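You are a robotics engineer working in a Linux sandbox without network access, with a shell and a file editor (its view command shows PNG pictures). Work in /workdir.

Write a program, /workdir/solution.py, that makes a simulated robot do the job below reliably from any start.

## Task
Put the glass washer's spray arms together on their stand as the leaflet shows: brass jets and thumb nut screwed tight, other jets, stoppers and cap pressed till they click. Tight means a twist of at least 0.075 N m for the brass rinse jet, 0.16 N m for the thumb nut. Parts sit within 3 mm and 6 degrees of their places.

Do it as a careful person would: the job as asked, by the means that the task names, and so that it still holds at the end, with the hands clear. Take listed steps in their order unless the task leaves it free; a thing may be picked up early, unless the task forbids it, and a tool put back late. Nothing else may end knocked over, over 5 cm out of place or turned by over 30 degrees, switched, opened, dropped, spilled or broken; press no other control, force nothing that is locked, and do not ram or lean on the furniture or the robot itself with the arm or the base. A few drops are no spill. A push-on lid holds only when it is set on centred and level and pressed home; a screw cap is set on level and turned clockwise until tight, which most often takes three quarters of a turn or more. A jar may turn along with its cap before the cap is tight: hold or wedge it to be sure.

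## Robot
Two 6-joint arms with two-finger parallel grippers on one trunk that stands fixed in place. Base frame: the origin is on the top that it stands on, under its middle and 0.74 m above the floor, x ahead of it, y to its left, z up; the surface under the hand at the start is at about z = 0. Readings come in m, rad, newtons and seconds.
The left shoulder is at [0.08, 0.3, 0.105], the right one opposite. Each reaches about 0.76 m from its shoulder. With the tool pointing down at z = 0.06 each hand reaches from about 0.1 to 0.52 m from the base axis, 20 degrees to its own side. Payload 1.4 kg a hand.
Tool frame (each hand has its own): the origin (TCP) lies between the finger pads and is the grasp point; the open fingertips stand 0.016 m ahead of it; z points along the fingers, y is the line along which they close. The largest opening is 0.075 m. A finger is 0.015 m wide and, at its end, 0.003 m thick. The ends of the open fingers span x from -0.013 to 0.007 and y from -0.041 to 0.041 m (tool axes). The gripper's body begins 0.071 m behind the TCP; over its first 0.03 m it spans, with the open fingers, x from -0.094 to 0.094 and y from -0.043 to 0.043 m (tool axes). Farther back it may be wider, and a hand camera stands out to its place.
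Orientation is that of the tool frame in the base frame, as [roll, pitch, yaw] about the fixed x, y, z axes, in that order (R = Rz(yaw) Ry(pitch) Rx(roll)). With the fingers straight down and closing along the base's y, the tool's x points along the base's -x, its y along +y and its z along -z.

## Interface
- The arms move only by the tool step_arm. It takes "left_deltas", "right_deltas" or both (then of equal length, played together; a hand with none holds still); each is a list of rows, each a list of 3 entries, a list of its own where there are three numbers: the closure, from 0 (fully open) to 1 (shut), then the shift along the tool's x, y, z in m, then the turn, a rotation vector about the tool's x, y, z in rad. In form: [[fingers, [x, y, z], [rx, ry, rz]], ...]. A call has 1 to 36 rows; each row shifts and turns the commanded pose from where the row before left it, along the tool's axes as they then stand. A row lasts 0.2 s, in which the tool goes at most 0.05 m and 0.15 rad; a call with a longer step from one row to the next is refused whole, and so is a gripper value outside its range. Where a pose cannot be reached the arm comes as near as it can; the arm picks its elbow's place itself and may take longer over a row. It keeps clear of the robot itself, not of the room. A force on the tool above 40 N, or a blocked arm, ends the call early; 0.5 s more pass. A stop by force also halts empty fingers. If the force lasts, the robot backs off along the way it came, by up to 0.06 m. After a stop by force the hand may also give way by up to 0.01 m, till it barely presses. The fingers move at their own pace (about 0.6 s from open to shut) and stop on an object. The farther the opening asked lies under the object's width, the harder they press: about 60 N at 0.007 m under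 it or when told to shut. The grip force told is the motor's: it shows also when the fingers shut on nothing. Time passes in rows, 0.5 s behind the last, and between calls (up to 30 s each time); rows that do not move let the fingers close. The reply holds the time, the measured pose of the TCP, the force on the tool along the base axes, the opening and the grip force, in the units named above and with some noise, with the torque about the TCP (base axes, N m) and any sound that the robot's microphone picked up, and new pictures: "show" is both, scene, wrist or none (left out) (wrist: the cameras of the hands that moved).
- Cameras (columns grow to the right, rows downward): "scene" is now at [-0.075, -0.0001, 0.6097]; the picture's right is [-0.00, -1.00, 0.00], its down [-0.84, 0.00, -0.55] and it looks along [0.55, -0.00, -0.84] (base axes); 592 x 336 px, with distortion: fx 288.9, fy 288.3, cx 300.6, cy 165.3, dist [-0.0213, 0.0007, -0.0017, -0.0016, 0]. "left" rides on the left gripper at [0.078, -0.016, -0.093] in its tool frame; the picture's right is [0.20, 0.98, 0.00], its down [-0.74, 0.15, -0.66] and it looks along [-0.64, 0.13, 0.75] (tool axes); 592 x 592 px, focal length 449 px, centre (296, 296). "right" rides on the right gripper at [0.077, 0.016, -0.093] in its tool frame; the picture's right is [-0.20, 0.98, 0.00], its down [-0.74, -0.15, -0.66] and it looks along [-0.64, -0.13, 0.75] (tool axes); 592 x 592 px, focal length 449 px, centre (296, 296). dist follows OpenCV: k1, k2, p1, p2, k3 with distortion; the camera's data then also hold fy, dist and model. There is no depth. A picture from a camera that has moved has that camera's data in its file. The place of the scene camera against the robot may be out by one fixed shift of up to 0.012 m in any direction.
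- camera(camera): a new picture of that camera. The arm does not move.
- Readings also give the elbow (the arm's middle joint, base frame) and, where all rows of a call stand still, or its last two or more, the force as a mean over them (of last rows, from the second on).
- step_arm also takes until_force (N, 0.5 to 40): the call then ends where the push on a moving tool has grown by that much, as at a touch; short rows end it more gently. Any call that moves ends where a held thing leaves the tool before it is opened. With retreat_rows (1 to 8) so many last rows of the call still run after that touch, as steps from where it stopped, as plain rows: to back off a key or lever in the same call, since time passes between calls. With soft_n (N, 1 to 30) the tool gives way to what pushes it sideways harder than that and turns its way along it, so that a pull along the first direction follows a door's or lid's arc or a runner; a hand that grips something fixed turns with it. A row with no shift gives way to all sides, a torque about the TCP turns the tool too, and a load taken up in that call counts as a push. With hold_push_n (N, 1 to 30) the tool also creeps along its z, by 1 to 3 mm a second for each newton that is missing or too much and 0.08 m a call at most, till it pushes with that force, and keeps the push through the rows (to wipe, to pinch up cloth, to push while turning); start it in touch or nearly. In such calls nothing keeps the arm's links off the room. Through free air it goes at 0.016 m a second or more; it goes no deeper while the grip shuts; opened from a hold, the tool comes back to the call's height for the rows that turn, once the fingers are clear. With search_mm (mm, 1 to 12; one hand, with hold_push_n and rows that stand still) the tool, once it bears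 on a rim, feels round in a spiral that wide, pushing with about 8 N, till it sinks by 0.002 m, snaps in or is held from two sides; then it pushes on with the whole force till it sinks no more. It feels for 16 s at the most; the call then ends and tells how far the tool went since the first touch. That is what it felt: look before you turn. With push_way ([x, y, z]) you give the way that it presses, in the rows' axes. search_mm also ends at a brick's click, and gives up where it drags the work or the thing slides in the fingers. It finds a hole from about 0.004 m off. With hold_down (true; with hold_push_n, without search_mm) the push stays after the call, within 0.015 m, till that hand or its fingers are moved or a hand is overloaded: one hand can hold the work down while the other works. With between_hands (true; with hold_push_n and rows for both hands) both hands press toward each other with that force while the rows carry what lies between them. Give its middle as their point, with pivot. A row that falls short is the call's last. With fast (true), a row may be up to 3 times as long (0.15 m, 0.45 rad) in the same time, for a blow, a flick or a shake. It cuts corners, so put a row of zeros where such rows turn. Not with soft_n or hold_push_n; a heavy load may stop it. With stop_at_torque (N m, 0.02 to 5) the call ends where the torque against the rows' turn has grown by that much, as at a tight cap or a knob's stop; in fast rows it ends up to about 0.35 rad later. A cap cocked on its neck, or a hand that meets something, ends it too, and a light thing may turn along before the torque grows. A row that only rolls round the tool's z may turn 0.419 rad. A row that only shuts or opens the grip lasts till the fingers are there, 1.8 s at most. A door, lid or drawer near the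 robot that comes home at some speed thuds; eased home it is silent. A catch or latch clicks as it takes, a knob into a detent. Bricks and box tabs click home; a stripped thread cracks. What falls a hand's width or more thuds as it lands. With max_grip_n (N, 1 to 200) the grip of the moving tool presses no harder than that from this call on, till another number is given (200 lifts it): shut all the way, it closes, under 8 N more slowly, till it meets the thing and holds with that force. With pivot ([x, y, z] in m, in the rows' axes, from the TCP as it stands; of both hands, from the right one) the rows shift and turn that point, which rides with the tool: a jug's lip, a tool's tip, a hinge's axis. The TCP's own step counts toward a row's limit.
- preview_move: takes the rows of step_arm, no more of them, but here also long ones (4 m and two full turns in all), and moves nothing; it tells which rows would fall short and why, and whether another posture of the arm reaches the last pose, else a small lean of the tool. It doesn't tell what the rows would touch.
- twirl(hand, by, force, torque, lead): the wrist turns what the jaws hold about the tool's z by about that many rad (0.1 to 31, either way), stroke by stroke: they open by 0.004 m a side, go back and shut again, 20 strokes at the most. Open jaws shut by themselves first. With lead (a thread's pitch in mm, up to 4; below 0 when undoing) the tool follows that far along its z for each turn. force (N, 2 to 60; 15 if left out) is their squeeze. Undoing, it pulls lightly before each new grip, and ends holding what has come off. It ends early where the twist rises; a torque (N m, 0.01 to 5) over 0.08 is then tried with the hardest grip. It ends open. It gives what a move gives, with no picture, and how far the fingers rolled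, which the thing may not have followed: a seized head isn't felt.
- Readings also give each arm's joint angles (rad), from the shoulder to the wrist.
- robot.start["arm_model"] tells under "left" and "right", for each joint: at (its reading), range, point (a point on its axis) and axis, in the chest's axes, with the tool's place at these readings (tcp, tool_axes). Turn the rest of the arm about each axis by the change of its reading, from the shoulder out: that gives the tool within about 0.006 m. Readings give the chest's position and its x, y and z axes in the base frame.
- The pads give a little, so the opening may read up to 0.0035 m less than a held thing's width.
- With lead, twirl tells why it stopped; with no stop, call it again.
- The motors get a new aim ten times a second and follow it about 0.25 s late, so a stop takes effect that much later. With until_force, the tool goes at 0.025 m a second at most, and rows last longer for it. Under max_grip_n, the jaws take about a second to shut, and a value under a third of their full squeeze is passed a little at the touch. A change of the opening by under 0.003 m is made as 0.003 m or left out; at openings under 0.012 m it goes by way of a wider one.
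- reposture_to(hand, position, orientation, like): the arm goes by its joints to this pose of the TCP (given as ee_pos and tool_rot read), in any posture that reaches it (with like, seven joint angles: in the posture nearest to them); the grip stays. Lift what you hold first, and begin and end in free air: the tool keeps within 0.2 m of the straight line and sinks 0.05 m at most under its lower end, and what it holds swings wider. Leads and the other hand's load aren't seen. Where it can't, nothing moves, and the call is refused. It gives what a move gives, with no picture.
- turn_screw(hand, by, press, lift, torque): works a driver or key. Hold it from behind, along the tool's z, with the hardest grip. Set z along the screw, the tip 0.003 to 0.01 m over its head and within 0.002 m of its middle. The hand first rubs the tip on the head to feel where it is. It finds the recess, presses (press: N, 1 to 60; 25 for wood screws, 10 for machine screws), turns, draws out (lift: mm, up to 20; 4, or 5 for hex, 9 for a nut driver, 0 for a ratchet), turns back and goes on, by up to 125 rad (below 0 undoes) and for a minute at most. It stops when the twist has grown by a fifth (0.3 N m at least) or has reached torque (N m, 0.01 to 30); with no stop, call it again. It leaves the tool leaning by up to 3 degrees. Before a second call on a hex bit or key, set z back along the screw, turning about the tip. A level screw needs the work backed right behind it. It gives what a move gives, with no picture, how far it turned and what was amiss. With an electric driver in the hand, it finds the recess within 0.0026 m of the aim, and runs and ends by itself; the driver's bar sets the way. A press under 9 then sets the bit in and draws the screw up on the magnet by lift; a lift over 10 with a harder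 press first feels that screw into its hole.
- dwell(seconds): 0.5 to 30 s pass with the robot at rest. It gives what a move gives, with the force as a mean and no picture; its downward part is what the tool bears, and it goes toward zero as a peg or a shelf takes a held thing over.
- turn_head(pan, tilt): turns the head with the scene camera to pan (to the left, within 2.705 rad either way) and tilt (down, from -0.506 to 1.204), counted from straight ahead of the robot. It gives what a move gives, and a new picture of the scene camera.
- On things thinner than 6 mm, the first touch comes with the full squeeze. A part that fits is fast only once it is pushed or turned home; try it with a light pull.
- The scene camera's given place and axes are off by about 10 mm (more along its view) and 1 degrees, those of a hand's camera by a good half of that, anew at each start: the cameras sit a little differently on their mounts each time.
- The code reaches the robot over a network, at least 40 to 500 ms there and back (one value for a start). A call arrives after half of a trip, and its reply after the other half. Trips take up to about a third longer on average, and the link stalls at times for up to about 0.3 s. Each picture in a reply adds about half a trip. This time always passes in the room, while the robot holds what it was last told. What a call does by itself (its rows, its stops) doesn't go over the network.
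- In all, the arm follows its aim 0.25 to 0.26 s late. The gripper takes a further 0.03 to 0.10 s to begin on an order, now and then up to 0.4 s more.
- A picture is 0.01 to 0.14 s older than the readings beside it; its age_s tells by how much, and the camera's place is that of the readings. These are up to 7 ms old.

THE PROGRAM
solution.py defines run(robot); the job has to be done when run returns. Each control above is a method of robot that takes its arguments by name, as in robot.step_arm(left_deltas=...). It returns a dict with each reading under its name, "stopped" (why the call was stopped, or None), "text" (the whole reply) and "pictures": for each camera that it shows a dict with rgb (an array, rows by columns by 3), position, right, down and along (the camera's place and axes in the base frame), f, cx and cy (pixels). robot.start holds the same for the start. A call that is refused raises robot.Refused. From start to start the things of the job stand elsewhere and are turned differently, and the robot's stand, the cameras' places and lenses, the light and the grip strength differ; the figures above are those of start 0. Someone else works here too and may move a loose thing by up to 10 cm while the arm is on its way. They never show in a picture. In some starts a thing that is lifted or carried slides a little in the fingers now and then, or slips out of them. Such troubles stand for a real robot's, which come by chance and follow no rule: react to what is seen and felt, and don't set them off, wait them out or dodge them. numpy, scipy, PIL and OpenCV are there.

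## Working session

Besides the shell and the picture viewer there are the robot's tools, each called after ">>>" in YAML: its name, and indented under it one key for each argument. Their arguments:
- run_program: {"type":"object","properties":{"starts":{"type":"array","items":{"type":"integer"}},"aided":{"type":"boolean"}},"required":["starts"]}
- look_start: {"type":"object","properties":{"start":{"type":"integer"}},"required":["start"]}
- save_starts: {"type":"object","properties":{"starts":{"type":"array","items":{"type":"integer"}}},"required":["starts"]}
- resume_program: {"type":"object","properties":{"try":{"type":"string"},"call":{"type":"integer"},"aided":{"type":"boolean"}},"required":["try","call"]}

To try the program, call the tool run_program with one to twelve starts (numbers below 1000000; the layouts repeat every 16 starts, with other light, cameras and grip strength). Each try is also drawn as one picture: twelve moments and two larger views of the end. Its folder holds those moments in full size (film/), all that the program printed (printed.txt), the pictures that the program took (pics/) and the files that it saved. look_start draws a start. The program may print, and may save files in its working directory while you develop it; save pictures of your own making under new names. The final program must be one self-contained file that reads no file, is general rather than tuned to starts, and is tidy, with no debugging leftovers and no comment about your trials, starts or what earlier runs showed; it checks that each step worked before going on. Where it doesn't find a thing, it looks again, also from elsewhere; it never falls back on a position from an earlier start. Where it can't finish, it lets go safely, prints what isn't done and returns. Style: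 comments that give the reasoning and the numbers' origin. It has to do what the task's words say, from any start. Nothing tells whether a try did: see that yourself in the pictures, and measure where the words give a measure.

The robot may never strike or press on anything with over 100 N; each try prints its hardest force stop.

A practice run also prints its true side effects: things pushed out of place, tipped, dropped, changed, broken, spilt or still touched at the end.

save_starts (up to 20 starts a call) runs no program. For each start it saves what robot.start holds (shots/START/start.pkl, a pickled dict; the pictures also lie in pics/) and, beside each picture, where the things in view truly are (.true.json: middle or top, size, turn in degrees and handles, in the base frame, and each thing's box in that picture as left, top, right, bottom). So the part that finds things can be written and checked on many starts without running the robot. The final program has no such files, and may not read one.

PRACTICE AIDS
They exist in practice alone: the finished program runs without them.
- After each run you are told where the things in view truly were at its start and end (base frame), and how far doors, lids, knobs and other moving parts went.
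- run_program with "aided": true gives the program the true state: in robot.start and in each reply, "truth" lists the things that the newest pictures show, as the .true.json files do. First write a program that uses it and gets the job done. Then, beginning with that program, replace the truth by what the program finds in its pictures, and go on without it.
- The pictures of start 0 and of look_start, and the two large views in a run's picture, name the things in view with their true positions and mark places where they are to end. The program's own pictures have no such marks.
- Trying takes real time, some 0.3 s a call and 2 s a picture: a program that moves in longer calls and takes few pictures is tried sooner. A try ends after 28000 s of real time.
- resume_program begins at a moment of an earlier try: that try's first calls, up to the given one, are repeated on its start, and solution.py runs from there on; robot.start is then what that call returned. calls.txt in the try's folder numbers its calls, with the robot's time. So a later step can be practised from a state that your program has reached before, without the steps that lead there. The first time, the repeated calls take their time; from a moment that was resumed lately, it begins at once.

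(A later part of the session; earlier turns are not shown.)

```bash
cd /workdir; cat src/30_vision.py src/40_chain.py
```

```text
# ---------------------------------------------------------------- finding a body in a picture

def sample(image, uv):
    """The image at sub-pixel places; zero outside it."""
    flat = uv.reshape(-1, 2).astype(np.float32)
    padded = np.vstack([flat, np.zeros((-len(flat) % 1024 + 1024, 2), np.float32)]).reshape(-1, 1024, 2)
    values = cv2.remap(image, padded, None, cv2.INTER_LINEAR).reshape((-1,) + image.shape[2:])
    return values[:len(flat)].reshape(uv.shape[:-1] + image.shape[2:])


def edge_weight(contrast):
    """0 to 1. Grain and soft shadows change the brightness by under 3 % a pixel, true edges by over 10 %."""
    return contrast ** 2 / (contrast ** 2 + .045 ** 2)


def agreement(field, normals):
    """From 1 where the edge field runs as the normals say to -1 where it crosses them."""
    u, v = np.moveaxis(normals, -1, 0)
    return field[..., 0] * (u * u - v * v) + field[..., 1] * 2 * u * v


def camera_pose(picture):
    axes = np.array([picture['right'], picture['down'], picture['along']]).T
    return frame(rot(turn_of(axes)), picture['position'])


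class Fit:
    """Where a body was found.

    info and pull are the normal equations of the edges alone about `pose`. `shown` tells for each point of the
    outline how well an edge showed there, and `normals` are the outline's normals, pointing outwards.
    """

    def __init__(self, pose, info=np.zeros((6, 6)), pull=np.zeros(6), shown=np.zeros(0), normals=np.zeros((0, 2))):
        self.pose, self.info, self.pull = pose, info, pull
        facing = normals @ heading(np.arange(16) * np.pi / 8)[:, :2].T
        both, one = facing ** 4, np.maximum(facing, 0) ** 4
        # The share of the outline that showed: in all, of what runs in the worst direction, and on the worst side.
        # What is mistaken for a piece of a straight edge is poor all round, and for a corner, isn't closed.
        self.score = shown.sum() / (len(shown) + 4)
        self.all_round = (shown @ both / (both.sum(0) + 2)).min()
        self.closed = ((shown @ one + .8 * self.score) / (one.sum(0) + 2)).min()


class View:
    """One picture, its camera's pose, and which of its pixels are free of the hand."""

    def __init__(self, picture):
        self.rgb, self.f, self.pose = picture['rgb'], picture['f'], camera_pose(picture)
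        self.centre = np.array([picture['cx'], picture['cy']]) - .5
        if 'dist' in picture:
            lens = [np.array([[self.f, 0, self.centre[0]], [0, fy, self.centre[1]], [0, 0, 1]])
                    for fy in (picture['fy'], self.f)]
            self.rgb = cv2.undistort(self.rgb, lens[0], np.array(picture['dist'], float), None, lens[1])
        self.smooth = cv2.GaussianBlur(self.rgb.astype(np.float32), (0, 0), .8)
        self.free = np.pad(np.ones(np.subtract(self.rgb.shape[:2], 6), np.float32), 3)
        self.fields, self.furniture = {}, None

    @property
    def eye(self):
        return self.pose[:3, 3]

    def project(self, points):
        local = (points - self.eye) @ self.pose[:3, :3]
        return self.centre + self.f * local[..., :2] / np.maximum(local[..., 2:], MM)

    def scale(self, points):
        """Pixels per metre at these points."""
        return self.f / np.maximum((points - self.eye) @ self.pose[:3, 2], MM)

    def ground(self, uv, height):
        """Where the rays of these pixels come down to a height; rays that don't end far away."""
        rays = np.concatenate([(uv - self.centre) / self.f, np.ones_like(uv[..., :1])], -1) @ self.pose[:3, :3].T
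        return self.eye + rays * ((height - self.eye[2]) / np.minimum(rays[..., 2], -1e-3))[..., None]

    def shows(self, points):
        return sample(self.free, self.project(points)) > .99

    def colours(self):
        """Hue and shade of each pixel, as Part gives them. White is the brightest of what is nearly grey."""
        logs = np.log(self.smooth + 3)
        grey = logs[self.free > 0][::17]
        grey = grey[np.ptp(grey, axis=1) <= max(.35, np.percentile(np.ptp(grey, axis=1), 10))]
        logs = logs - np.median(grey[grey[:, 1] >= np.percentile(grey[:, 1], 75)], 0)
        return logs @ np.array([[1, 0, 0], [-1, -1, 1], [0, 1, 0]], np.float32)

    def silhouette(self, things, grow=0):
        mask = np.zeros(self.free.shape, np.uint8)
        for thing in things:
            for shape in thing.kind.shapes:
                corners = apply(thing.pose, shape.corners)
                corners = self.project(corners[(corners - self.eye) @ self.pose[:3, 2] > 10 * MM])
                if len(corners):
                    cv2.fillConvexPoly(mask, cv2.convexHull(corners.round().astype(np.int32)), 1)
        return cv2.dilate(mask, np.ones((2 * grow + 1,) * 2, np.uint8)) > 0

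    def field(self, blur):
        """The direction of the edges as (cos, sin) of twice their normal's angle, scaled by their weight."""
        if blur not in self.fields:
            if blur:
                self.fields[blur] = cv2.GaussianBlur(self.field(0), (0, 0), blur) * np.hypot(1, blur / 1.5)
            else:
                gx, gy = (cv2.Sobel(self.smooth, cv2.CV_32F, *d) / 8 for d in ((1, 0), (0, 1)))
                double = np.dstack([(gx * gx - gy * gy).sum(2), (2 * gx * gy).sum(2)])
                power = norm(double, axis=2) + 1e-6
                weight = edge_weight(np.sqrt(power) / (self.smooth.mean(2) + 25))
                self.fields[0] = double * (weight * self.free / power)[..., None]
        return self.fields[blur]

    def edges(self, body, M, gap, others):
        """Points about `gap` pixels apart on the edges that neither the hand nor other things hide."""
        step = gap * norm(apply(M, body.middle) - self.eye) / self.f
        points, ways = body.outline(apply(inv(M), self.eye), step)
        placed = apply(M, points)
        seen = self.shows(placed)
        for other in others:
            seen[seen] = ~other.hides(placed[seen], self.eye)
        return points[seen], ways[seen]

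    def draw(self, points, ways, M):
        """Where a body's edge points lie in the room and in the picture, and their normals in the picture."""
        placed = apply(M, points)
        uv = self.project(placed)
        return placed, uv, unit(self.project(apply(M, points + ways * 1e-4)) - uv)[..., ::-1] * [-1, 1]

    def trace(self, thing):
        """The pixels of a thing's edges."""
        return self.project(apply(thing.pose, self.edges(thing.kind, thing.pose, 1.5, ())[0]))

    def seek(self, uv, normals, reach):
        """How many pixels along each normal the nearest clear edge lies, and that edge's weight."""
        steps = np.arange(-reach - 2, reach + 2.1, .5)
        line = uv[:, None] + steps[:, None] * normals[:, None]
        side = (normals[:, ::-1] * [1.5, -1.5])[:, None]
        profile = sum(sample(self.smooth, line + k * side) for k in (-1, 0, 1)) / 3
        slope = norm(profile[:, 2:] - profile[:, :-2], axis=2)
        before, here, after = slope[:, :-2], slope[:, 1:-1], slope[:, 2:]
        free = cv2.erode(sample(self.free, line), np.ones((1, 7), np.uint8))[:, 2:-2] > .99
        contrast = here / (profile.mean(2)[:, 2:-2] + 25)
        weight = edge_weight(contrast) * ((here >= before) & (here > after) & free)
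        place = steps[2:-2] + .25 * np.clip((before - after) / np.minimum(before - 2 * here + after, -1e-9), -1, 1)
        best = np.arange(len(uv)), (weight * contrast ** .25 * np.exp(-(steps[2:-2] / reach) ** 2)).argmax(1)
        found = sample(self.field(0), uv + place[best][:, None] * normals)
        return place[best], weight[best] * np.clip(agreement(unit(found), normals), 0, 1) ** 2

    def rates(self, points, normals, M):
        """Pixels that each point moves along its normal per shift and turn of the body."""
        local = (points - self.eye) @ self.pose[:3, :3]
        g = np.c_[normals, -(normals * local[:, :2]).sum(1) / local[:, 2]] * self.f / local[:, 2:]
        g = g @ self.pose[:3, :3].T
        return np.c_[g, np.cross(points - M[:3, 3], g)]

    def fit(self, body, M, doubt, prior=None, reaches=(5, 3, 2, 2), gap=4, others=()):
        """Draws the body from M onto the picture's edges; it is expected at `prior` with covariance `doubt`."""
        prior, hold = M if prior is None else prior, inv(doubt)
        for reach in reaches:
            points, uv, normals = self.draw(*self.edges(body, M, gap, others), M)
            if len(points) < 8:
                return Fit(M)
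            miss, weight = self.seek(uv, normals, reach)
            J, astray, step = self.rates(points, normals, M), offset(M, prior), np.zeros(6)
            for width in reach / np.arange(1, 5):
                # Neighbouring points share their errors, so a long outline counts as no more than 60 of them.
                w = weight / (1 + ((miss - J @ step) / width) ** 2) ** 2 * min(1, 60 / len(points))
                info = J.T @ (J * w[:, None])
                step = np.linalg.solve(info + hold, J.T @ (w * miss) - hold @ astray)
            M, miss = nudge(M, step), miss - J @ step
        shown = weight ** (.5 if body.ribs else 1) * np.exp(-.5 * (miss / np.hypot(1, body.ribs * self.scale(points))) ** 2)
        outwards = np.sign(((uv - self.project(apply(M, body.middle))) * normals).sum(1, keepdims=True))
        return Fit(M, info, J.T @ (w * miss), shown, normals * outwards)

    def sharp_edges(self):
        """The weight of the edges that a blur flattens, which it doesn't do to shading and highlights."""
        fine, coarse = (np.sqrt(sum(cv2.Sobel(image, cv2.CV_32F, *d) ** 2 for d in ((1, 0), (0, 1))).sum(2)) / 8
                        for image in (self.smooth, cv2.GaussianBlur(self.smooth, (0, 0), 2.5)))
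        return edge_weight(1.5 * np.maximum(fine - coarse, 0) / (self.smooth.mean(2) + 25)) * self.free

    def strays(self, thing):
        """The length of the edges inside a thing's outline that it doesn't explain, over that of its own."""
        own, inside = self.trace(thing), np.argwhere(self.silhouette([thing]))[::3, ::-1]
        if not len(own) or not len(inside):
            return 1
        inside = inside[cKDTree(own).query(inside)[0] > 2.5 + 2 * thing.kind.ribs * self.scale(thing.middle)]
        return (self.sharp_edges[inside[:, 1], inside[:, 0]] ** 2).sum() / (1.5 * len(own))

    def match(self, points, ways, poses, blur):
        """A quick measure of how many of these edge points lie on the picture's edges, for many poses."""
        _, uv, normals = self.draw(points, ways, poses)
        return agreement(sample(self.field(blur), uv), normals).sum(-1)

    def cover(self, points, ways, poses, slack):
        """Like match, but a point counts once if any edge of its direction lies within `slack` pixels of it."""
        if ('cover', slack) not in self.fields:
            planes = np.maximum(self.field(0) @ heading(np.arange(8) * np.pi / 4)[:, :2].T.astype(np.float32), 0) ** 3
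            planes /= (self.field(0) ** 2).sum(2, keepdims=True) + .01
            disc = cv2.getStructuringElement(cv2.MORPH_ELLIPSE, (2 * slack + 1,) * 2)
            self.fields['cover', slack] = cv2.blur(cv2.dilate(planes, disc), (3, 3))
        _, uv, normals = self.draw(points, ways, poses)
        u, v = np.moveaxis(np.clip(uv + .5, 0, np.subtract(self.free.shape[::-1], 1)).astype(int), -1, 0)
        plane = np.round(np.arctan2(normals[..., 1], normals[..., 0]) * 8 / np.pi).astype(int) % 8
        return self.fields['cover', slack][v, u, plane].sum(-1)

    def find(self, body, prior, doubt, gap=4, others=()):
        """Like fit, for any doubt: random poses are first bred towards the edges, from blurred to sharp."""
        points, ways = self.edges(body, prior, gap, others)
        if len(points) < 8:
            return Fit(prior)
        points, ways = points[::1 + len(points) // 120], ways[::1 + len(points) // 120]
        J = self.rates(*self.draw(points, ways, prior)[::2], prior)
        mean, cover, hold, rng = np.zeros(6), doubt, inv(doubt), np.random.default_rng(0)
        for _ in range(5):
            blur = np.sqrt(((J @ cover) * J).sum(1).mean()) / 3
            if blur < .8:
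                break
            steps = rng.multivariate_normal(mean, 1.5 * cover, int(np.clip(200 * blur, 200, 1500)), method='eigh')
            merit = self.match(points, ways, nudge(prior, steps), min(round(blur), 6))
            best = steps[np.argsort(((steps @ hold) * steps).sum(1) / 10 - merit)[:len(steps) // 100 + 10]]
            mean, cover = best[:6].mean(0), np.cov(best.T) + .02 * cover
        return self.fit(body, nudge(prior, mean), doubt, prior, gap=gap, others=others)


# ---------------------------------------------------------------- an arm's joints

JOINTS = [0, 1, 3, 4, 5, 6]  # the third of the seven readings is a joint that these arms don't have


def angle_about(axis, a, b):
    """The turn about the axis that takes a towards b."""
    return np.arctan2(np.cross(a, b) @ axis, (a * b).sum(-1) - (a @ axis) * (b @ axis))


class Chain:
    """An upright joint, three parallel ones, and two whose axes cross in the wrist."""

    def __init__(self, start, hand):
        model, chest = start['arm_model'][hand], np.array(start['chest position'])
        self.at, self.range = (np.array(model[key])[JOINTS] for key in ('at', 'range'))
        self.points, self.axes = np.array(model['point'])[JOINTS] + chest, unit(np.array(model['axis'])[JOINTS])
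        self.rest = frame(rot(turn_of(np.array(model['tool_axes']).T)), model['tcp'] + chest)
        self.twists = frame(np.cross(np.eye(3), self.axes[:, None]), np.cross(self.points, self.axes))
        self.twists[:, 3, 3] = 0
        self.wrist = self.points[5] + self.axes[5] * ((self.points[4] - self.points[5]) @ self.axes[5])

    def turns(self, q):
        d = (q - self.at)[..., None, None]
        return np.moveaxis(np.eye(4) + np.sin(d) * self.twists + (1 - np.cos(d)) * (self.twists @ self.twists), -3, 0)

    def tool(self, q, bends=(np.eye(4),) * 7):
        """The tool's pose; bends are small displacements before each joint and before the tool."""
        M = bends[6] @ self.rest
        for bend, turn in zip(bends[5::-1], self.turns(q)[::-1]):
            M = bend @ turn @ M
        return M

    def rates(self, q):
        """How the tool moves per displacement before each joint and before the tool, and per turn of each joint."""
        links = [np.eye(4), *itertools.accumulate(self.turns(q), np.matmul)]
        tcp = apply(links[6], self.rest[:3, 3])
        per_bend = np.array([lever(tcp - apply(link, point)) @ np.kron(np.eye(2), link[:3, :3])
                             for link, point in zip(links, [*self.points, self.rest[:3, 3]])])
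        return per_bend, np.einsum('jab,jb->aj', per_bend[:6, :, 3:], self.axes)

    def joints(self, M):
        """The joint angles for one tool pose or for many; not a number where the arm is too short."""
        (up, across, _, _, sway, roll), (foot, shoulder, elbow, knuckle) = self.axes, self.points[:4]
        move = M @ inv(self.rest)
        wrist = move[..., :3, :3] @ self.wrist + move[..., :3, 3]
        d0 = angle_about(up, np.cross(across, UP), wrist - foot)
        back = rot(-d0[..., None] * up)
        R, wrist = back @ move[..., :3, :3], (back @ (wrist - foot)[..., None])[..., 0] + foot
        lean = angle_about(sway, across, roll)
        d4 = np.sign(lean) * np.arccos(np.clip(R @ roll @ across, -1, 1)) - lean
        pitch = angle_about(across, rot(d4[..., None] * sway) @ roll, R @ roll)
        d5 = angle_about(roll, (rot(pitch[..., None] * across) @ sway)[..., None, :] @ R, sway)[..., 0]
        reach = wrist - rot(pitch[..., None] * across) @ (self.wrist - knuckle) - shoulder
        upper, fore = elbow - shoulder, knuckle - elbow
        cosine = ((reach ** 2).sum(-1) - upper @ upper - fore @ fore) / (2 * norm(upper) * norm(fore))
        d2 = np.arccos(np.where(np.abs(cosine) < 1, cosine, np.nan)) - angle_about(across, upper, fore)
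        d1 = angle_about(across, upper + rot(np.nan_to_num(d2)[..., None] * across) @ fore, reach)
        q = self.at + np.stack([d0, d1, d2, pitch - d1 - d2, d4, d5], -1)
        middle = self.range.mean(1)
        return (q - middle + np.pi) % (2 * np.pi) - np.pi + middle

    def slack(self, q):
        """How far the nearest joint is from its stop; below zero where the pose is out of reach."""
        return np.nan_to_num(np.minimum(q - self.range[:, 0], self.range[:, 1] - q).min(-1), nan=-1)
```

```bash
cd /workdir; cat src/50_arm.py
```

```text
# ---------------------------------------------------------------- moving an arm

# A moving joint trails its command by a fixed angle (rad; the shoulder by more, the more it bears) and by a time (s).
FRICTION = np.array([5.5, 0, 12, 10.5, 10, 10]) * 1e-3
LAG = np.array([0, .08, .08, .22, .22, .2])
STIFFNESS = np.array([80, 80, 80, 10, 10, 10])  # N m for each rad that a joint is held back from its command
MOST_BIAS = np.array([8, 8, 20, 20, 8, 25]) * 1e-3  # by how much a joint may rest off its command, beyond friction
ROW = .2


class Setback(Exception):
    """A step went wrong in a way that a new attempt may put right."""


class Arm:
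    """One arm: its readings, the estimate of how far they are off, and moves that allow for friction.

    `error` holds a small displacement before each joint and before the tool (7 x 6), half of each joint's
    backlash (6), and what is left over near the present posture (6).
    """

    def __init__(self, robot, hand):
        self.robot, self.hand, self.chain = robot, hand, Chain(robot.start, hand)
        self.side = 1 if hand == 'left' else -1
        self.uncalibrate()
        self.play = np.zeros(6)  # -1 to 1: where each joint is in its backlash
        self.opening, self.held, self.q, self.heard = .075, None, None, ''
        self.read(robot.start)
        self.command, self.bias, self.adrift, self.looked_from = self.q, np.zeros(6), False, self.q
        view = View(robot.start['pictures'][hand])
        self.told_mount, self.mount = inv(self.chain.tool(self.q)) @ view.pose, self.find_mount(view)
        eye = self.mount[:3, 3] / MM + [4, 0, -12]
        self.lens = Block(list(itertools.product((-17, 17), repeat=3)) @ self.mount[:3, :3].T + eye)
        self.sight = Block([eye, *itertools.product((8, 18), (-8, 8), (-3, 0))])
        self.rod = Block([end + corner for end in (eye, np.array([-18, 0, -115]))
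                          for corner in itertools.product((-6, 6), repeat=3)])

    def uncalibrate(self):
        self.error = np.r_[np.zeros(42), 4e-3, np.zeros(11)]
        self.correct(0)

    def doubt(self):
        """2 mm and 0.6 degrees a link and 1.2 degrees a joint add up to the 2 to 6 degrees told for the tool."""
        links = [spread(2, .6) + np.outer(*[np.r_[0, 0, 0, axis]] * 2) * .02 ** 2 for axis in self.chain.axes]
        return block_diag(*links, spread(2, .6), np.eye(6) * 2e-3 ** 2, LOCAL_DOUBT)

    def correct(self, change):
        self.error = self.error + change
        places = frame(p=[*self.chain.points, self.chain.rest[:3, 3]])
        self.bends = nudge(places, self.error[:42].reshape(7, 6) + np.outer(np.arange(7) == 6, self.error[48:]))
        self.bends = self.bends @ inv(places)

    def rates(self):
        """How the camera moves with each entry of `error`."""
        per_bend, per_joint = self.chain.rates(self.q)
        return lever(self.camera[:3, 3] - self.pose[:3, 3]) @ np.hstack([*per_bend, -per_joint * self.play, per_bend[6]])

    def find_mount(self, view):
        """The camera's true place on the hand, from where the edges of the open fingers show.

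        It is told to about 3.5 mm across the view and 8 mm along it; the search goes four times as far.
        """
        wires = Body([Wire((np.array(line) + [0, self.width / 2 / MM, 0]) * [1, side, 1])
                      for line in (FINGER_SIDE, FINGER_BACK) for side in (1, -1)])
        told, axes = self.chain.tool(self.q), view.pose[:3, :3]
        share = lever(told[:3, 3] - view.eye) @ np.kron(np.eye(2), axes)
        doubt = share @ spread((3.5, 3.5, 8), .45) @ share.T
        shifts = np.mgrid[-15:15.1:1.25, -15:15.1:1.25, -30:31:3].reshape(3, -1).T * MM
        poses = frame(told[:3, :3], told[:3, 3] + shifts @ axes.T)
        merit = view.cover(*view.edges(wires, told, 12, ()), poses, 3)
        fits = [view.fit(wires, M, doubt, told, reaches=(8, 5, 3, 2, 2)) for M in poses[np.argsort(-merit)[:60:4]]]
        return inv(max(fits, key=lambda fit: fit.score).pose) @ view.pose

    def read(self, reply):
        told = frame(Rotation.from_euler('xyz', reply[self.hand + '_tool_rot']).as_matrix(), reply[self.hand + '_ee_pos'])
        q = self.chain.joints(told)
        if self.q is not None:
            self.play = np.clip(self.play + (q - self.q) / 4e-3, -1, 1)
        self.q, self.reply, self.heard = q, reply, self.heard + str(reply.get('heard', ''))
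        self.width, self.torque = reply[self.hand + '_width'], reply[self.hand + '_torque']

    @property
    def angles(self):
        """The joints' angles beyond their backlash."""
        return self.q - self.error[42:48] * self.play

    @property
    def pose(self):
        return self.pose_at(self.angles)

    @property
    def camera(self):
        return self.pose @ self.mount

    def pose_at(self, angles):
        return self.chain.tool(angles, self.bends)

    def angles_for(self, M):
        """The joint angles at which the tool truly has this pose, or these poses."""
        q = self.chain.joints(M @ inv(self.pose) @ self.chain.tool(self.angles))
        for _ in range(3):
            q = np.where(np.isnan(q), self.angles, q)
            q = self.chain.joints(M @ inv(self.pose_at(q)) @ self.chain.tool(q))
        return q

    def grounded(self, poses):
        """These tool poses, raised or lowered till the held part touches the table."""
        return raised(poses, -apply(poses @ self.held.pose, self.held.kind.corners)[..., 2].min(-1))

    def fingers(self):
        return [Thing(body, self.pose @ frame(p=side * self.width / 2 * EY)) for body, side in zip(FINGERS, (1, -1))]

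    def row(self, step=np.eye(4)):
        return [float(np.clip(1 - self.opening / .075, 0, 1)), step[:3, 3].tolist(), turn_of(step[:3, :3]).tolist()]

    def rows_through(self, aims, fast=False):
        """Rows that take the joints' command through these angles, one each, or more where one would be too long."""
        aims = np.clip(aims, *(self.chain.range + [.004, -.004]).T)
        poses, rows = self.chain.tool(np.vstack([self.command, aims])), []
        for before, after in zip(poses, poses[1:]):
            way = offset(after, before)
            count = int(max(norm(way[:3]) / .049, norm(way[3:]) / .148) / (1 + 2 * fast)) + 1
            parts = nudge(before, np.outer(np.linspace(0, 1, count + 1), way))
            rows += map(self.row, inv(parts[:-1]) @ parts[1:])
        self.command = aims[-1]
        return rows

    def play_rows(self, rows, **options):
        """Returns why the rows ended early, if they did."""
        for first in range(0, len(rows), 36):
            reply = self.robot.step_arm(**{self.hand + '_deltas': rows[first:first + 36]}, **options)
            self.read(reply)
            trouble = reply['stopped'] or next((key for key in reply if 'out of reach' in key), None)
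            if trouble:
                self.resync()
                self.adrift = True  # in touch with something that is only rough, so it is done again in free air
                return trouble

    def resync(self):
        """No reading tells where a stop left the command, but a move to the present pose sets it to that."""
        position, orientation, like = (self.reply[self.hand + key] for key in ('_ee_pos', '_tool_rot', '_joint angles'))
        self.command = self.q
        with contextlib.suppress(self.robot.Refused):
            self.read(self.robot.reposture_to(hand=self.hand, position=position, orientation=orientation, like=like))

    def friction(self, q):
        """The shoulder's share is 0.052 rad for each metre that the wrist stands out."""
        wrist = apply(self.chain.tool(q) @ inv(self.chain.rest), self.chain.wrist[None])[..., 0, :]
        return FRICTION + np.multiply.outer(norm((wrist - self.chain.points[1])[..., :2], axis=-1), [0, .052, 0, 0, 0, 0])

    def timed(self, path, pace, fast):
        """The joint angles row by row along a list of them: `pace` metres a row, and less at both ends."""
        path = np.vstack([self.angles, path])
        poses = self.chain.tool(path)
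        moves = norm(offset(poses[1:], poses[:-1]).reshape(-1, 2, 3), axis=2)
        turn = np.minimum(.12, 5 * pace) * (1 + fast)
        rows = np.r_[0, np.cumsum(np.maximum(moves[:, 0] / pace, moves[:, 1] / turn) + 1e-6)]
        count = int(rows[-1] + min(2, 3 * rows[-1])) + 1
        speed = np.minimum(np.minimum(np.arange(count), np.arange(count)[::-1]) + .5, 2)
        times = np.r_[0, np.cumsum(speed)] / speed.sum() * rows[-1]
        return np.array([np.interp(times, rows, joint) for joint in path.T]).T

    def follow(self, path, pace=.015, free=True, push=0, twist=0, fast=False):
        """Goes through a list of joint angles. Each joint's command leads by as much as the joint trails.

        In free air the command then goes back to the joint, which would otherwise slip on at the next jolt.
        A held part is pushed down with `push` all the way, and tried with `twist` at the end.
        """
        if np.isnan(path).any():
            return 'a pose is out of reach'
        q = self.timed(path, pace, fast)
        steps = np.pad(np.diff(q, axis=0) * (np.ptp(q, axis=0) > 1e-3), ((1, 1), (0, 0)))
        aims, way = [], np.zeros(6)
        point, weight = (self.held.pose[:3, 3], self.held.kind.weight) if self.held else (np.zeros(3), 0)
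        bias = self.bias + self.load(point, self.q, push - weight)
        for here, friction, before, after in zip(q, self.friction(q), steps, steps[1:]):
            way = np.where(np.abs(after) > 1e-4, np.sign(after), way)
            aim = here + bias + (friction + self.error[42:48]) * way + LAG * (before + after) / (2 * ROW)
            aims.append(np.where(way, aim, self.command))
        aims += [aims[-1] + self.load(point, q[-1], 0, twist)] * 2 + [aims[-1] - friction * way] * free
        trouble = self.play_rows(self.rows_through(aims, fast), fast=fast)
        if free and not trouble:
            miss = q[-1] - self.angles
            if np.abs(miss).max() > .04 or self.adrift and np.ptp(q, axis=0).max() > .3:
                self.resync()
                self.adrift = False
            elif np.abs(miss[:3]).max() < .018:  # more than that isn't friction or sag: something is in the way
                self.bias = np.clip(self.bias + .2 * np.clip(miss, -.01, .01) * np.abs(way), -MOST_BIAS, MOST_BIAS)
        return trouble

    def load(self, point, q, force, twist=0):
        """By how much the command must pass the joints for a point of the tool to push down, and clockwise, so hard."""
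        rates = lever(self.pose_at(q)[:3, :3] @ point) @ self.chain.rates(q)[1]
        return -(force * rates[2] + twist * rates[5]) / STIFFNESS

    def clicks(self, point, *pushes):
        """Pushes down with a point of the tool, with each of these forces till there is a click, and eases off.

        The joints' give takes a share of each force. What is read stays under the 40 N at which the robot stops.
        """
        slack, load = self.command, self.load(point, self.q, 1)
        for before, push in zip((0, *pushes), pushes):
            if self.play_rows(self.rows_through(slack + np.outer([(before + push) / 2, push, push], load))):
                return 'snap' in self.heard
            say('pressed', push, self.heard, self.reply[self.hand + '_wrist_force'])
            if 'snap' in self.heard or norm(self.reply[self.hand + '_wrist_force']) > 32:
                break
        self.play_rows(self.rows_through([(self.command + slack) / 2, slack]))
        return 'snap' in self.heard

    def upwards(self, q, height):
        """Joint angles from these straight up by this height, or as far as the arm can."""
        path = self.angles_for(raised(self.pose_at(q), np.linspace(0, height, int(height / .008) + 1)))
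        return np.vstack([q, path[np.cumprod(self.chain.slack(path) > .03) > 0][1:]])

    def way(self, start, *goals):
        """Joint angles along the straight lines from one pose to the next."""
        poses = []
        for before, goal in zip([start, *goals], goals):
            way = offset(goal, before)
            poses.append(nudge(before, np.outer(np.linspace(0, 1, int(norm(way[:3]) / .008) + 2)[1:], way)))
        path = self.angles_for(np.vstack(poses))
        if self.chain.slack(path).min() < .012:
            raise Setback('a pose is out of reach')
        return path

    def go(self, path, pace=.015, **options):
        trouble = self.follow(path, pace, **options)
        if trouble:
            raise Setback(trouble)

    def move(self, *goals, **options):
        self.go(self.way(self.pose, *goals), **options)

    def shifted(self, point, shift, joints):
        """The joint angles at which a point of the tool is shifted so, if only these joints move."""
        rates = (lever(self.pose[:3, :3] @ point) @ self.chain.rates(self.q)[1])[:3, joints]
        angles = self.angles
        angles[joints] += np.linalg.lstsq(rates, shift, rcond=None)[0]
        return angles

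    def settle(self, place, point, across, up, tries=4):
        """Brings a point of the tool to a place, within these tolerances.

        A joint stops up to 0.005 rad from its aim whenever it moves. So few of them move: the wrist, which has
        the shortest lever, and the shoulder for the height.
        """
        for left in range(tries, -1, -1):
            miss = place - apply(self.pose, point)
            if not left or norm(miss[:2]) < across and abs(miss[2]) < up:
                return
            joints = [1, 3, 4] if norm(miss[:2]) < 4 * MM else [0, 1, 2]
            change = self.shifted(point, miss, joints) - self.angles
            change[np.abs(change) * .25 < .45 * np.where(np.arange(6) == 1, up, across)] = 0
            self.go([self.angles + change])

    def grip(self, opening, force=200):
        """Opens or shuts the fingers, after taking off any push that the arm would then give in to."""
        strained = np.abs(self.command - self.bias - self.q).max() > .015
        rows = self.rows_through([self.q + self.bias] * 2) if strained else []
        self.opening, self.held = opening, None if opening else self.held
        self.play_rows(rows + [self.row()], max_grip_n=force)

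    def let_go(self, room):
        self.grip(min(self.width + room, .075))

    def picture(self):
        """A new picture. The joints may have crept since the last reading; its camera's place tells how far."""
        picture = self.robot.camera(camera=self.hand)['pictures'][self.hand]
        self.q = self.chain.joints(camera_pose(picture) @ inv(self.told_mount))
        return picture

    def gaps(self, q, opening, points, floor, load=None):
        """For each posture, how far the hand and its load keep from these points and from the floor, and how far
        the points keep from the camera's line of sight to the pads.

        The pieces far from the finger tips are less well placed, so they count as a little larger. The robot keeps
        clear of itself by the poses that it reads, not by the true ones.
        """
        pieces = [(shape, frame(p=side * opening / 2 * EY), margin) for finger, side in zip(FINGERS, (1, -1))
                  for shape, margin in zip(finger.shapes, (0, 1.5 * MM, 4 * MM))]
        pieces += [(shape, np.eye(4), 4 * MM) for shape in (RAIL.shapes[0], MOTOR, WRIST, self.lens, self.rod)]
        if load:
            pieces.append((load.kind.hull, load.pose, 0))
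        poses, told = self.pose_at(q), self.chain.tool(q)
        robot = ROBOT.dots[cKDTree(told[:, :3, 3]).query(ROBOT.dots)[0] < .16]
        local = np.hstack([apply(inv(poses), points), apply(inv(told), robot)]).astype(np.float32).transpose(2, 0, 1).copy()

        def distance(shape, M):
            corners, planes = apply(M, shape.corners), shape.planes @ inv(M)
            near, least = np.ones(local.shape[1:], bool), np.full(len(poses), 30 * MM)
            for axis, low, high in zip(local, corners.min(0) - 25 * MM, corners.max(0) + 25 * MM):
                near &= (axis > low) & (axis < high)
            np.minimum.at(least, near.nonzero()[0], (planes[:, :3] @ local[:, near] + planes[:, 3:]).max(0))
            return least

        gap, height = np.min([distance(shape, M) - margin for shape, M, margin in pieces], 0), 1
        for shape, M, margin in pieces:
            placed = apply(poses @ M, shape.corners)
            height = np.minimum(height, (placed[..., 2] - floor(placed, .01 * (margin > 0) + .003)).min(1) - margin)
        return gap, height, distance(self.sight, np.eye(4))
```

```bash
cd /workdir; cat src/60_world.py
```

```text
# ---------------------------------------------------------------- what is where

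LOCAL_DOUBT = spread(.6, .15)  # of a hand's pose, what a calibration of the links leaves unexplained
ASTRAY = spread(2, 0)  # the same in a posture far from all in which it has looked so far
FIT_DOUBT = spread(.25, .1)  # of a fitted pose, from the errors of the shapes themselves
ON_TABLE = spread((15, 15, .2), (.05, .05, 4))
ZONES = {STAND: ((.18, .46), (-.28, .1), (0, 180)),  # the x, y and turn in which each large thing is sought
         ARM_BOARD: ((.24, .42), (.12, .38), (-15, 16)), JET_BOARD: ((.24, .42), (-.53, -.28), (-15, 16)),
         TUB: ((.2, .4), (.42, .66), (-6, 7)), LEAFLET: ((.44, .6), (-.22, .12), (-9, 10))}
INVENTORY = {RING: 3, WASH_ARM: 1, SLEEVE: 1, RINSE_ARM: 1, BLUE_JET: 4, ORANGE_JET: 2, STOPPER: 2, BRASS_JET: 4,
             NUT: 1, CAP: 1}


class Head:
    """The scene camera, as an owner of errors like an arm."""

    def __init__(self, picture):
        self.camera = camera_pose(picture)

    def correct(self, change):
        self.camera = nudge(self.camera, change)

    def rates(self):
        return np.eye(6)


class World:
    """One Kalman filter over the errors of the cameras' poses and the poses of all things.

    Whatever a picture shows thus both locates that thing and calibrates the arm that took the picture.
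    """

    def __init__(self, arms):
        self.arms, self.cover, self.slots, self.built = arms, np.zeros((0, 0)), {}, []
        for arm in arms:
            arm.uncalibrate()
            self.enter(arm, arm.doubt())

    @property
    def things(self):
        return [owner for owner in self.slots if isinstance(owner, Thing)]

    def loose(self, kind=None):
        return [thing for thing in self.things
                if isinstance(thing.kind, Part) and kind in (None, thing.kind) and thing not in self.built]

    def enter(self, owner, doubt):
        self.slots[owner] = np.arange(len(doubt)) + len(self.cover)
        self.cover = block_diag(self.cover, doubt)
        return owner

    def attach(self, thing, host, doubt):
        """Enters a thing that sits on another, and so shares what isn't known about that one's pose."""
        self.enter(thing, doubt)
        share = np.eye(len(self.cover))
        share[np.ix_(self.slots[thing], self.slots[host])] = lever(thing.pose[:3, 3] - host.pose[:3, 3])
        self.cover = share @ self.cover @ share.T
        thing.host = host
        self.built.append(thing)
        return thing

    def load_of(self, thing):
        """A thing and all that sits on it."""
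        things = [thing]
        for other in self.built:
            things += [other] * (other.host in things)
        return things

    def loosen(self, thing, doubt):
        """Allows for a move of a thing, together with all that sits on it."""
        share = np.zeros((len(self.cover), 6))
        for other in self.load_of(thing):
            share[self.slots[other]] = lever(other.pose[:3, 3] - thing.pose[:3, 3])
        self.cover += share @ doubt @ share.T

    def forget(self, thing):
        gone, self.built = self.slots.pop(thing), [other for other in self.built if other is not thing]
        self.cover = np.delete(np.delete(self.cover, gone, 0), gone, 1)
        self.slots = {owner: slot - 6 * (slot[0] > gone[0]) for owner, slot in self.slots.items()}

    def sight(self, view, thing):
        """How the thing's pose as the camera sees it depends on the filter's state."""
        H = np.zeros((6, len(self.cover)))
        H[:, self.slots[view.owner]] = -lever(thing.pose[:3, 3] - view.eye) @ view.owner.rates()
        if thing in self.slots:
            H[:, self.slots[thing]] = np.eye(6)
        return H

    def in_front(self, view, point, radius, but=None):
        """The things that may hide something of a ball."""
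        way = point - view.eye
        return [thing for thing in self.things if thing is not but and not norm(
            np.cross(thing.middle - view.eye, unit(way))) > thing.kind.radius + radius]

    def observe(self, view, thing, least=.3):
        """Fits a known thing and, if that share of its edges is there, learns from it. Returns the fit."""
        H = self.sight(view, thing)
        doubt, gap = H @ self.cover @ H.T + FIT_DOUBT, 3 + 2 * thing.kind.long
        others = self.in_front(view, thing.middle, thing.kind.radius, thing)
        fit = view.find(thing.kind, thing.pose, doubt, gap, others)
        if fit.score < .55 and thing not in self.built:  # perhaps it was nudged, or the camera is off its place
            nudged = (spread((4, 4, .2), (.05, .05, 1)) if not isinstance(thing.kind, Part) else
                      spread((4, 4, 3 if thing.kind.long else .5), 2))
            wider = view.find(thing.kind, thing.pose, doubt + nudged + ASTRAY, gap, others)
            if wider.score > max(fit.score + .12, least + .1) and wider.all_round > .3:
                self.loosen(thing, nudged)
                self.cover[np.ix_(*[self.slots[view.owner][-6:]] * 2)] += ASTRAY
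                fit, doubt = wider, doubt + nudged + ASTRAY
        if fit.score > least:
            gain = self.cover @ H.T @ inv(np.eye(6) + fit.info @ doubt)
            change = gain @ (fit.info @ offset(fit.pose, thing.pose) + fit.pull)
            self.cover -= gain @ fit.info @ H @ self.cover
            self.cover = (self.cover + self.cover.T) / 2
            for owner, slot in self.slots.items():
                owner.correct(change[slot])
            view.pose = view.owner.camera
        return fit

    def head_view(self, picture):
        view = View(picture)
        view.owner, view.pose, view.fits = self.head, self.head.camera, {}
        return view

    @staticmethod
    def sweep(view, body):
        """Tries a large thing all over its end of the table, in a picture of the scene camera."""
        xs, ys, yaws = ZONES[body]
        places = np.array(list(itertools.product(np.arange(*xs, 6 * MM), np.arange(*ys, 6 * MM), [0])))
        found = []
        for R in rot(np.outer(np.arange(*yaws, 3) * DEG, UP)):
            points, ways = view.edges(body, frame(R, places.mean(0)), 4, ())
            points, ways = points[::1 + len(points) // 90], ways[::1 + len(points) // 90]
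            merit = view.match(points, ways, frame(R, places), 1) / len(points)
            found.append((merit.max(), frame(R, places[merit.argmax()])))
        fits = [view.fit(body, M, spread((5, 5, 8), (.7, .7, 2)), gap=3)
                for _, M in sorted(found, key=lambda pair: -pair[0])[:5]]
        return max(fits, key=lambda fit: fit.score)

    def locate_furniture(self, picture):
        self.head = self.enter(Head(picture), spread(10, 1))
        view, things = self.head_view(picture), []
        for body in ZONES:
            things.append(self.enter(Thing(body, level(self.sweep(view, body).pose)), ON_TABLE))
            self.observe(view, things[-1], .2)
        self.stand, *self.boards, self.tub, self.leaflet = things

    def follow_stand(self, picture):
        """Whether the scene camera shows the stand in another place than was thought; it is then entered there."""
        view, stand = self.head_view(picture), self.stand
        here, best = view.fit(STAND, stand.pose, spread((2, 2, 2), .5), gap=3), self.sweep(view, STAND)
        pose = level(best.pose)
        if pose[:3, 0] @ stand.pose[:3, 0] < 0:  # it looks the same from both sides
            pose = pose @ frame(rot(np.pi * UP))
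        moved = best.score > here.score + .05 and (np.abs(offset(pose, stand.pose)) > [.006] * 3 + [.04] * 3).any()
        if moved:
            change = pose @ inv(stand.pose)
            for thing in self.load_of(stand):
                thing.pose = change @ thing.pose
            self.loosen(stand, ON_TABLE)
        return moved

    def floor(self, points, margin=0):
        """The height of the table, a board or the stand's foot under these points."""
        plates = [(board, BOARD_HALF) for board in self.boards] + [(self.stand, half) for half in FOOT_HALVES]
        on = [(np.abs(apply(inv(thing.pose), points)[..., :2]) < half + margin).all(-1) for thing, half in plates]
        return np.any(on, 0) * BOARD_TOP

    def obstacles(self, around, but=(), detail=.05):
        """Points on all that a hand working about these places could meet; they lie closer near the first."""
        around = np.reshape(around, (-1, 3))
        things = [thing for thing in self.things if thing not in (*but, *self.boards)] + self.fixtures()
        points = []
        for thing in things:
            few = apply(thing.pose, thing.kind.few_dots)
            points.append(few)
            if norm(few - around[0], axis=1).min() < detail:
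                points.append(thing.dots[norm(thing.dots - around[0], axis=1) < detail])
        points = np.vstack(points)
        return points[(points[:, 2] > 3 * MM) & (cKDTree(around).query(points)[0] < .25)]

    def fixtures(self):
        return [Thing(body, board.pose) for body, board in zip((ARM_FIXTURES, JET_FIXTURES), self.boards)]

    def take_in(self, arm, picture):
        """Learns from a picture of this hand's camera about every known thing in it."""
        # What the calibration leaves unexplained changes smoothly with the posture.
        kept = min(.97, np.exp(-norm(arm.q - arm.looked_from) / .6))
        local, arm.looked_from = self.slots[arm][48:], arm.q
        self.cover[local] *= kept
        self.cover[:, local] *= kept
        self.cover[np.ix_(local, local)] += (1 - kept ** 2) * LOCAL_DOUBT
        arm.correct(np.r_[np.zeros(48), (kept - 1) * arm.error[48:]])
        view = View(picture)
        view.owner, view.pose, view.fits = arm, arm.camera, {}
        hand = arm.fingers() + [Thing(RAIL, arm.pose)]
        if arm.held:
            self.check_hold(view, arm)
            hand.append(Thing(arm.held.kind, arm.pose @ arm.held.pose))
        view.free[view.silhouette(hand, 4)] = 0
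        view.fields.clear()
        shown = {thing: view.shows(apply(thing.pose, thing.kind.dots[::7])).mean()
                 for thing in self.things if thing not in (self.tub, self.leaflet)}
        for thing in sorted(shown, key=lambda thing: -shown[thing] * view.scale(thing.middle) * thing.kind.radius):
            if shown[thing] > .1 and view.scale(thing.middle) > (600 if thing.kind.long else 1300):
                view.fits[thing] = self.observe(view, thing, .4 if thing.kind.long else .5)
        return view

    def check_hold(self, view, arm):
        """Measures how the held part sits between the pads, where it may have slid or tipped since the last look."""
        held, turn = arm.held, np.kron(np.eye(2), arm.pose[:3, :3])
        others, firm, loose = [*arm.fingers(), self.stand, *self.built], spread((.3, .05, .3), (.2, 1, .2)), spread((3, .2, 3), (1, 8, 1))

        def tried(slide, swing, handicap):
            R, doubt = rot(swing * DEG * EY), turn @ (held.doubt + slide) @ turn.T
            fit = view.find(held.kind, arm.pose @ frame(R, PAD - R @ PAD) @ held.pose, doubt, 3 + 2 * held.kind.long, others)
            return fit.score - handicap, fit, doubt

        fits = [tried(firm, 0, 0), tried(loose, 0, .06)]
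        if max(entry[0] for entry in fits) < .3:
            fits += [tried(loose, swing, .15) for swing in (-60, -45, -30, -15, 15, 30, 45, 60)]
        held.score, fit, doubt = max(fits, key=lambda entry: entry[0])
        if held.score > .3:
            held.pose, held.doubt = inv(arm.pose) @ fit.pose, turn.T @ inv(inv(doubt) + fit.info / 4) @ turn

    def seeds(self, view, least):
        """Places within the arms' reach where something at least that round shows, the roundest first."""
        step, blur, finest = (1, 0, 0) if view.owner is self.head else (3, 2, 1150)
        uv = np.mgrid[:view.free.shape[1]:step, :view.free.shape[0]:step].T.astype(float)
        points = view.ground(uv, .015)
        scale = view.scale(points)
        reach = np.min([norm(points - arm.chain.points[0], axis=2) for arm in self.arms], 0)
        searched = (view.free > 0) & ~view.silhouette([self.tub, self.leaflet])
        searched = searched[::step, ::step] & (scale > finest) & (reach < .62) & (reach > .08) & (points[..., 0] > 0)
        angles, merit = np.arange(14) * 2 * np.pi / 14, np.zeros(scale.shape, np.float32)
        for radius in 7.5 * MM, 10.5 * MM, 15.5 * MM:
            circle = uv[searched, None] + radius * scale[searched, None, None] * heading(angles)[:, :2]
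            found = sample(view.field(blur), circle).reshape(len(circle), 28) @ heading(2 * angles)[:, :2].ravel() / 14
            merit[searched] = np.maximum(merit[searched], found)
        peaks = (merit > least) & (merit == cv2.dilate(merit, np.ones((7, 7))))
        # A part lies on the bare table or a board; round patches of cloths and of the room have none about them.
        colours = view.colours[::step, ::step]
        bare = (norm(colours[..., :2], axis=2) < .12) & (colours[..., 2] > -.8) | (self.floor(view.ground(uv, 0)) > 0)
        circle = uv[peaks, None] + .022 * scale[peaks, None, None] * heading(angles)[:, :2]
        free = sample(view.free, circle)
        peaks[peaks] = (sample(bare.astype(np.float32), circle / step) * free).sum(1) > .45 * free.sum(1)
        return points[peaks][np.argsort(-merit[peaks])]

    def explains(self, view, point, but=()):
        """Whether a known thing is what shows at this point."""
        beyond, on_foot = view.ground(view.project(point), np.array([[-.01], [.011]]))
        return any(norm(np.cross(thing.middle - point, unit(point - view.eye))) < .012
                   or thing.hides(on_foot if thing is self.stand else beyond, view.eye)[0]
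                   for thing in self.in_front(view, point, .01) if thing not in (*self.boards, *but))

    def locate_arm(self, view, kind, seeds, least):
        """Tries a spray arm in all directions about each round place, which may have been taken for a small part."""
        if any(thing and thing.kind is kind for thing in self.built + [arm.held for arm in self.arms]):
            return
        guesses = [thing for thing in self.loose() if thing.kind is kind or not thing.kind.long]
        hubs = [point for point in seeds if not self.explains(view, point, guesses)]
        if not hubs:
            return
        turns, doubt = rot(np.outer(np.arange(0, 180, 2) * DEG, UP)), spread((4, 4, 8), (3, 3, 2))
        points, ways = kind.outline(.5 * UP, 6 * MM)
        poses = np.array([frame(turns, view.ground(view.project(hub), height + .02) - .02 * UP)
                          for hub in hubs for height in (.006, .017)]).reshape(-1, 4, 4)  # lying, or in its cradles
        far = view.owner is self.head
        fits = [view.fit(kind, M, doubt, reaches=(3, 2, 2), gap=2) if far else view.find(kind, M, doubt)
                for M in poses[np.argsort(-view.match(points, ways, poses, 0 if far else 3))[:8 if far else 3]]]
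        best = max(fits, key=lambda fit: fit.score)
        if best.score > least and best.all_round > .15:
            thing = Thing(kind, best.pose)
            for other in guesses:
                if other.kind is kind or norm(other.middle - thing.middle) < .012:
                    self.forget(other)
            view.fits[thing] = self.observe(view, self.enter(thing, doubt))
            thing.score = best.score

    def glance(self, picture):
        """Enters what the scene camera shows. A small part is six pixels wide there: a guess, to be checked."""
        view = self.head_view(picture)
        for thing in [self.stand, *self.boards]:
            self.observe(view, thing)
        seeds = self.seeds(view, .66)
        for kind in WASH_ARM, RINSE_ARM:
            score = max((self.observe(view, thing).score for thing in self.loose(kind)), default=0)
            if score < .28:
                self.locate_arm(view, kind, seeds, .3)
        fixtures = cKDTree(np.vstack([thing.dots for thing in self.fixtures()]))
        for point in seeds:
            uv = view.project(point)
            *hue, shade = np.median(sample(view.colours, uv + heading(np.arange(8.))[:, :2] * view.scale(point) * 5 * MM), 0)
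            kind = min((BLUE_JET, ORANGE_JET, CAP, BRASS_JET, STOPPER), key=lambda kind: norm(hue - .7 * kind.hue))
            on_blue = self.floor(point) and point[1] > self.stand.pose[1, 3]  # dark and blue shows through holes there
            if on_blue and kind in (BLUE_JET, STOPPER) or kind is STOPPER and shade > -.8:
                if fixtures.query(point)[0] < .008:
                    continue
                kind = max((RING, NUT, SLEEVE), key=lambda kind: next(self.rough_fits(kind, view, uv))[0])
            if not self.explains(view, point):
                middle = view.ground(uv, self.floor(point) + .7 * kind.height) - .7 * kind.height * UP
                self.enter(Thing(kind, frame(p=middle)), spread((5, 5, 1), (2, 2, 20)))

    def rests(self, kind, view, uv):
        """The poses in which a part that shows about at this pixel may rest, each with its doubt."""
        flat, leaning = spread((3, 3, .3), (.5, .5, 12)), spread((3, 3, 2), (8, 8, 12))
        round_about = rot(np.outer(np.arange(12) * 30 * DEG, UP))
        spins = rot(np.outer([0, 20, 40] if kind is BRASS_JET else [0], DEG * UP))
        ways = [(R, flat) for R in spins]
        if not kind.two_way:
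            ways += [(R @ rot(np.pi * EY), flat) for R in spins]
        ways += [(R @ rot(np.pi / 2 * EY) @ rot(30 * DEG * UP), spread((3, 3, .5), (2, 2, 12)))
                 for R in round_about[:0 if kind in (RING, NUT) else 6 if kind.two_way else 12]]
        ways += [(rot(yaw * 45 * DEG * UP) @ rot(24 * DEG * EY), leaning) for yaw in range(8)]
        for floor in {float(self.floor(view.ground(uv, .015), margin)) for margin in (-.016, .016)}:
            for R, doubt in ways:
                half = -((kind.dots - kind.middle) @ R[2]).min()  # what looks roundest is its middle or its top
                yield frame(R, view.ground(uv, floor + 1.5 * half) - half / 2 * UP - R @ kind.middle), doubt

    def rough_fits(self, kind, view, uv):
        """(merit, pose, doubt) for each way in which this kind could lie at the pixel."""
        slack, grid = int(np.clip(.7 * MM * view.scale(view.ground(uv, 0)), 0, 3)), np.arange(-6, 7, 2) * MM
        for M, doubt in self.rests(kind, view, uv):
            yaws = np.arange(-10, 11, 10) * DEG if abs(M[2, 2]) < .5 else [0]
            poses = nudge(M @ frame(p=kind.middle), list(itertools.product(grid, grid, [0], [0], [0], yaws)))
            poses = poses @ frame(p=-kind.middle)
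            points, ways = view.edges(kind, M, 5, ())
            merit = view.cover(points, ways, poses, slack) / (len(points) + 5)
            yield merit.max(), poses[merit.argmax()], doubt

    def identify(self, view, point, known=None):
        """The small part that best explains what shows about there, and the doubt of its resting pose.

        If a part is known to be there, many more of the ways in which it could lie are followed up.
        """
        uv, scale = view.project(point), view.scale(point)
        *hue, shade = np.median(sample(view.colours, uv + np.mgrid[-2:3, -2:3].T * 2.5 * MM * scale), (0, 1))
        H = self.sight(view, Thing(None, frame(p=point)))
        unsure = H @ self.cover @ H.T * np.outer(*[[0, 0, 1, 1, 1, 0]] * 2) + FIT_DOUBT + spread((0, 0, 1.5), 0)
        coloured = min((BLUE_JET, ORANGE_JET, CAP, BRASS_JET), key=lambda kind: norm(hue - kind.hue))
        kinds = [kind for kind in (coloured, STOPPER, RING, SLEEVE, NUT)
                 if norm(hue - kind.hue) < kind.hue_range + .17 and shade < kind.shade[1] + .15]
        rough = sorted(((*entry, kind) for kind in kinds for entry in self.rough_fits(kind, view, uv)),
                       key=lambda entry: -entry[0])
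        others = self.in_front(view, point, NUT.radius, known)

        def refined(M, doubt, kind):
            fit = view.find(kind, M, doubt + unsure, 3, others)
            thing = Thing(kind, fit.pose)
            thing.score, thing.scale = self.merit(view, thing, fit) * (abs(fit.pose[2, 2] - M[2, 2]) < .25), scale
            thing.pose = nudge(M, offset(fit.pose, M) * (np.diag(doubt) > [0, 0, 1e-6, .002, .002, 0]))
            return thing, doubt

        # A round outline fits any blob roughly, so those of parts on their side get their own share of the tries.
        standing, lying = ([entry for entry in rough if (abs(entry[1][2, 2]) < .5) == side] for side in (False, True))
        more = [entry for entry in standing[5:] + lying[3:] if known and entry[3] is known.kind]
        best = Thing(None, None), None
        for merit, *entry in standing[:5] + lying[:3] + sorted(more, key=lambda entry: -entry[0])[:14]:
            if (merit > .2 or known) and best[0].score < .75:
                best = max(best, refined(*entry), key=lambda pair: pair[0].score)
        thing, doubt = best
        if thing.kind and not thing.kind.two_way:  # upside down it has nearly the same outline
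            best = max(best, refined(thing.flipped, doubt, thing.kind), key=lambda pair: pair[0].score)
        return best if best[0].score > .27 else (Thing(None, None), None)

    def merit(self, view, thing, fit):
        """How well a fitted part explains the picture: the colour is right, its edges are there and no others,
        and they aren't those of the furniture."""
        dots = thing.dots
        dots = dots[view.shows(dots) & ~thing.hides(dots + unit(view.eye - dots) * MM, view.eye)]
        if len(dots) < 10 or fit.score < .3:
            return 0
        inner = np.argsort(norm(view.project(dots) - view.project(thing.middle), axis=1))[:len(dots) * 2 // 3]
        *hue, shade = np.median(sample(view.colours, view.project(dots[inner])), 0)
        if norm(hue - thing.kind.hue) > thing.kind.hue_range or not thing.kind.shade[0] < shade < thing.kind.shade[1]:
            return 0
        if view.furniture is None:
            view.furniture = cKDTree(np.vstack([view.trace(other) for other in (self.stand, *self.boards)]))
        borrowed = (view.furniture.query(view.trace(thing))[0] < 2.5).mean()
        return .28 * (fit.score + fit.all_round + 2 * fit.closed) - .4 * view.strays(thing) - .6 * max(0, borrowed - .1)

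    def adopt(self, view, thing, doubt):
        """Enters a newly found part, unless a better one already fills its room; those that are worse go."""
        inside = thing.middle + (thing.dots - thing.middle) * .7
        rivals = [other for other in self.loose() if cKDTree(inside).query(
            other.middle + (other.dots - other.middle) * .7)[0].min() < 2.5 * MM]
        if all(other.score + other.kind.radius < thing.score + thing.kind.radius for other in rivals):
            for other in rivals:
                self.forget(other)
            view.fits[thing] = self.observe(view, self.enter(thing, doubt))

    def recheck(self, view, thing, merit):
        """Tries all other ways that a known part could lie, and drops it if it isn't there."""
        new, doubt = self.identify(view, thing.middle, thing)
        if new.score > merit + .04 or merit < .25:
            self.forget(thing)
            if new.kind:
                self.adopt(view, new, doubt)
        else:
            thing.score, thing.scale = merit, view.scale(thing.middle)

    def search(self, view, near, within):
        """Brings the list of loose parts about a place up to date with this picture."""
        for thing in self.loose():
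            checked = not thing.kind.long and thing in view.fits and thing in self.slots
            if checked and norm(thing.middle - near) < within and self.in_view(view, thing) > .8:
                merit = self.merit(view, thing, view.fits[thing])
                if merit < .25 or merit < .7 and view.scale(thing.middle) > 1.2 * thing.scale:
                    self.recheck(view, thing, merit)
                elif merit > thing.score:
                    thing.score, thing.scale = merit, view.scale(thing.middle)
        seeds = self.seeds(view, .34)[:25]
        for kind in WASH_ARM, RINSE_ARM:
            if not self.loose(kind):
                self.locate_arm(view, kind, seeds, .42)
        for point in seeds:
            if norm(point - near) < within and not self.explains(view, point):
                thing, doubt = self.identify(view, point)
                if thing.score > .3 and self.in_view(view, thing) > .6:
                    self.adopt(view, thing, doubt)

    def in_view(self, view, thing):
        """The share of a thing that neither the hand nor other things hide."""
        dots = thing.dots[::5]
        seen = view.shows(dots)
        for other in self.in_front(view, thing.middle, thing.kind.radius, thing):
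            if other not in self.boards:
                seen &= ~other.hides(dots, view.eye)
        return seen.mean()
```

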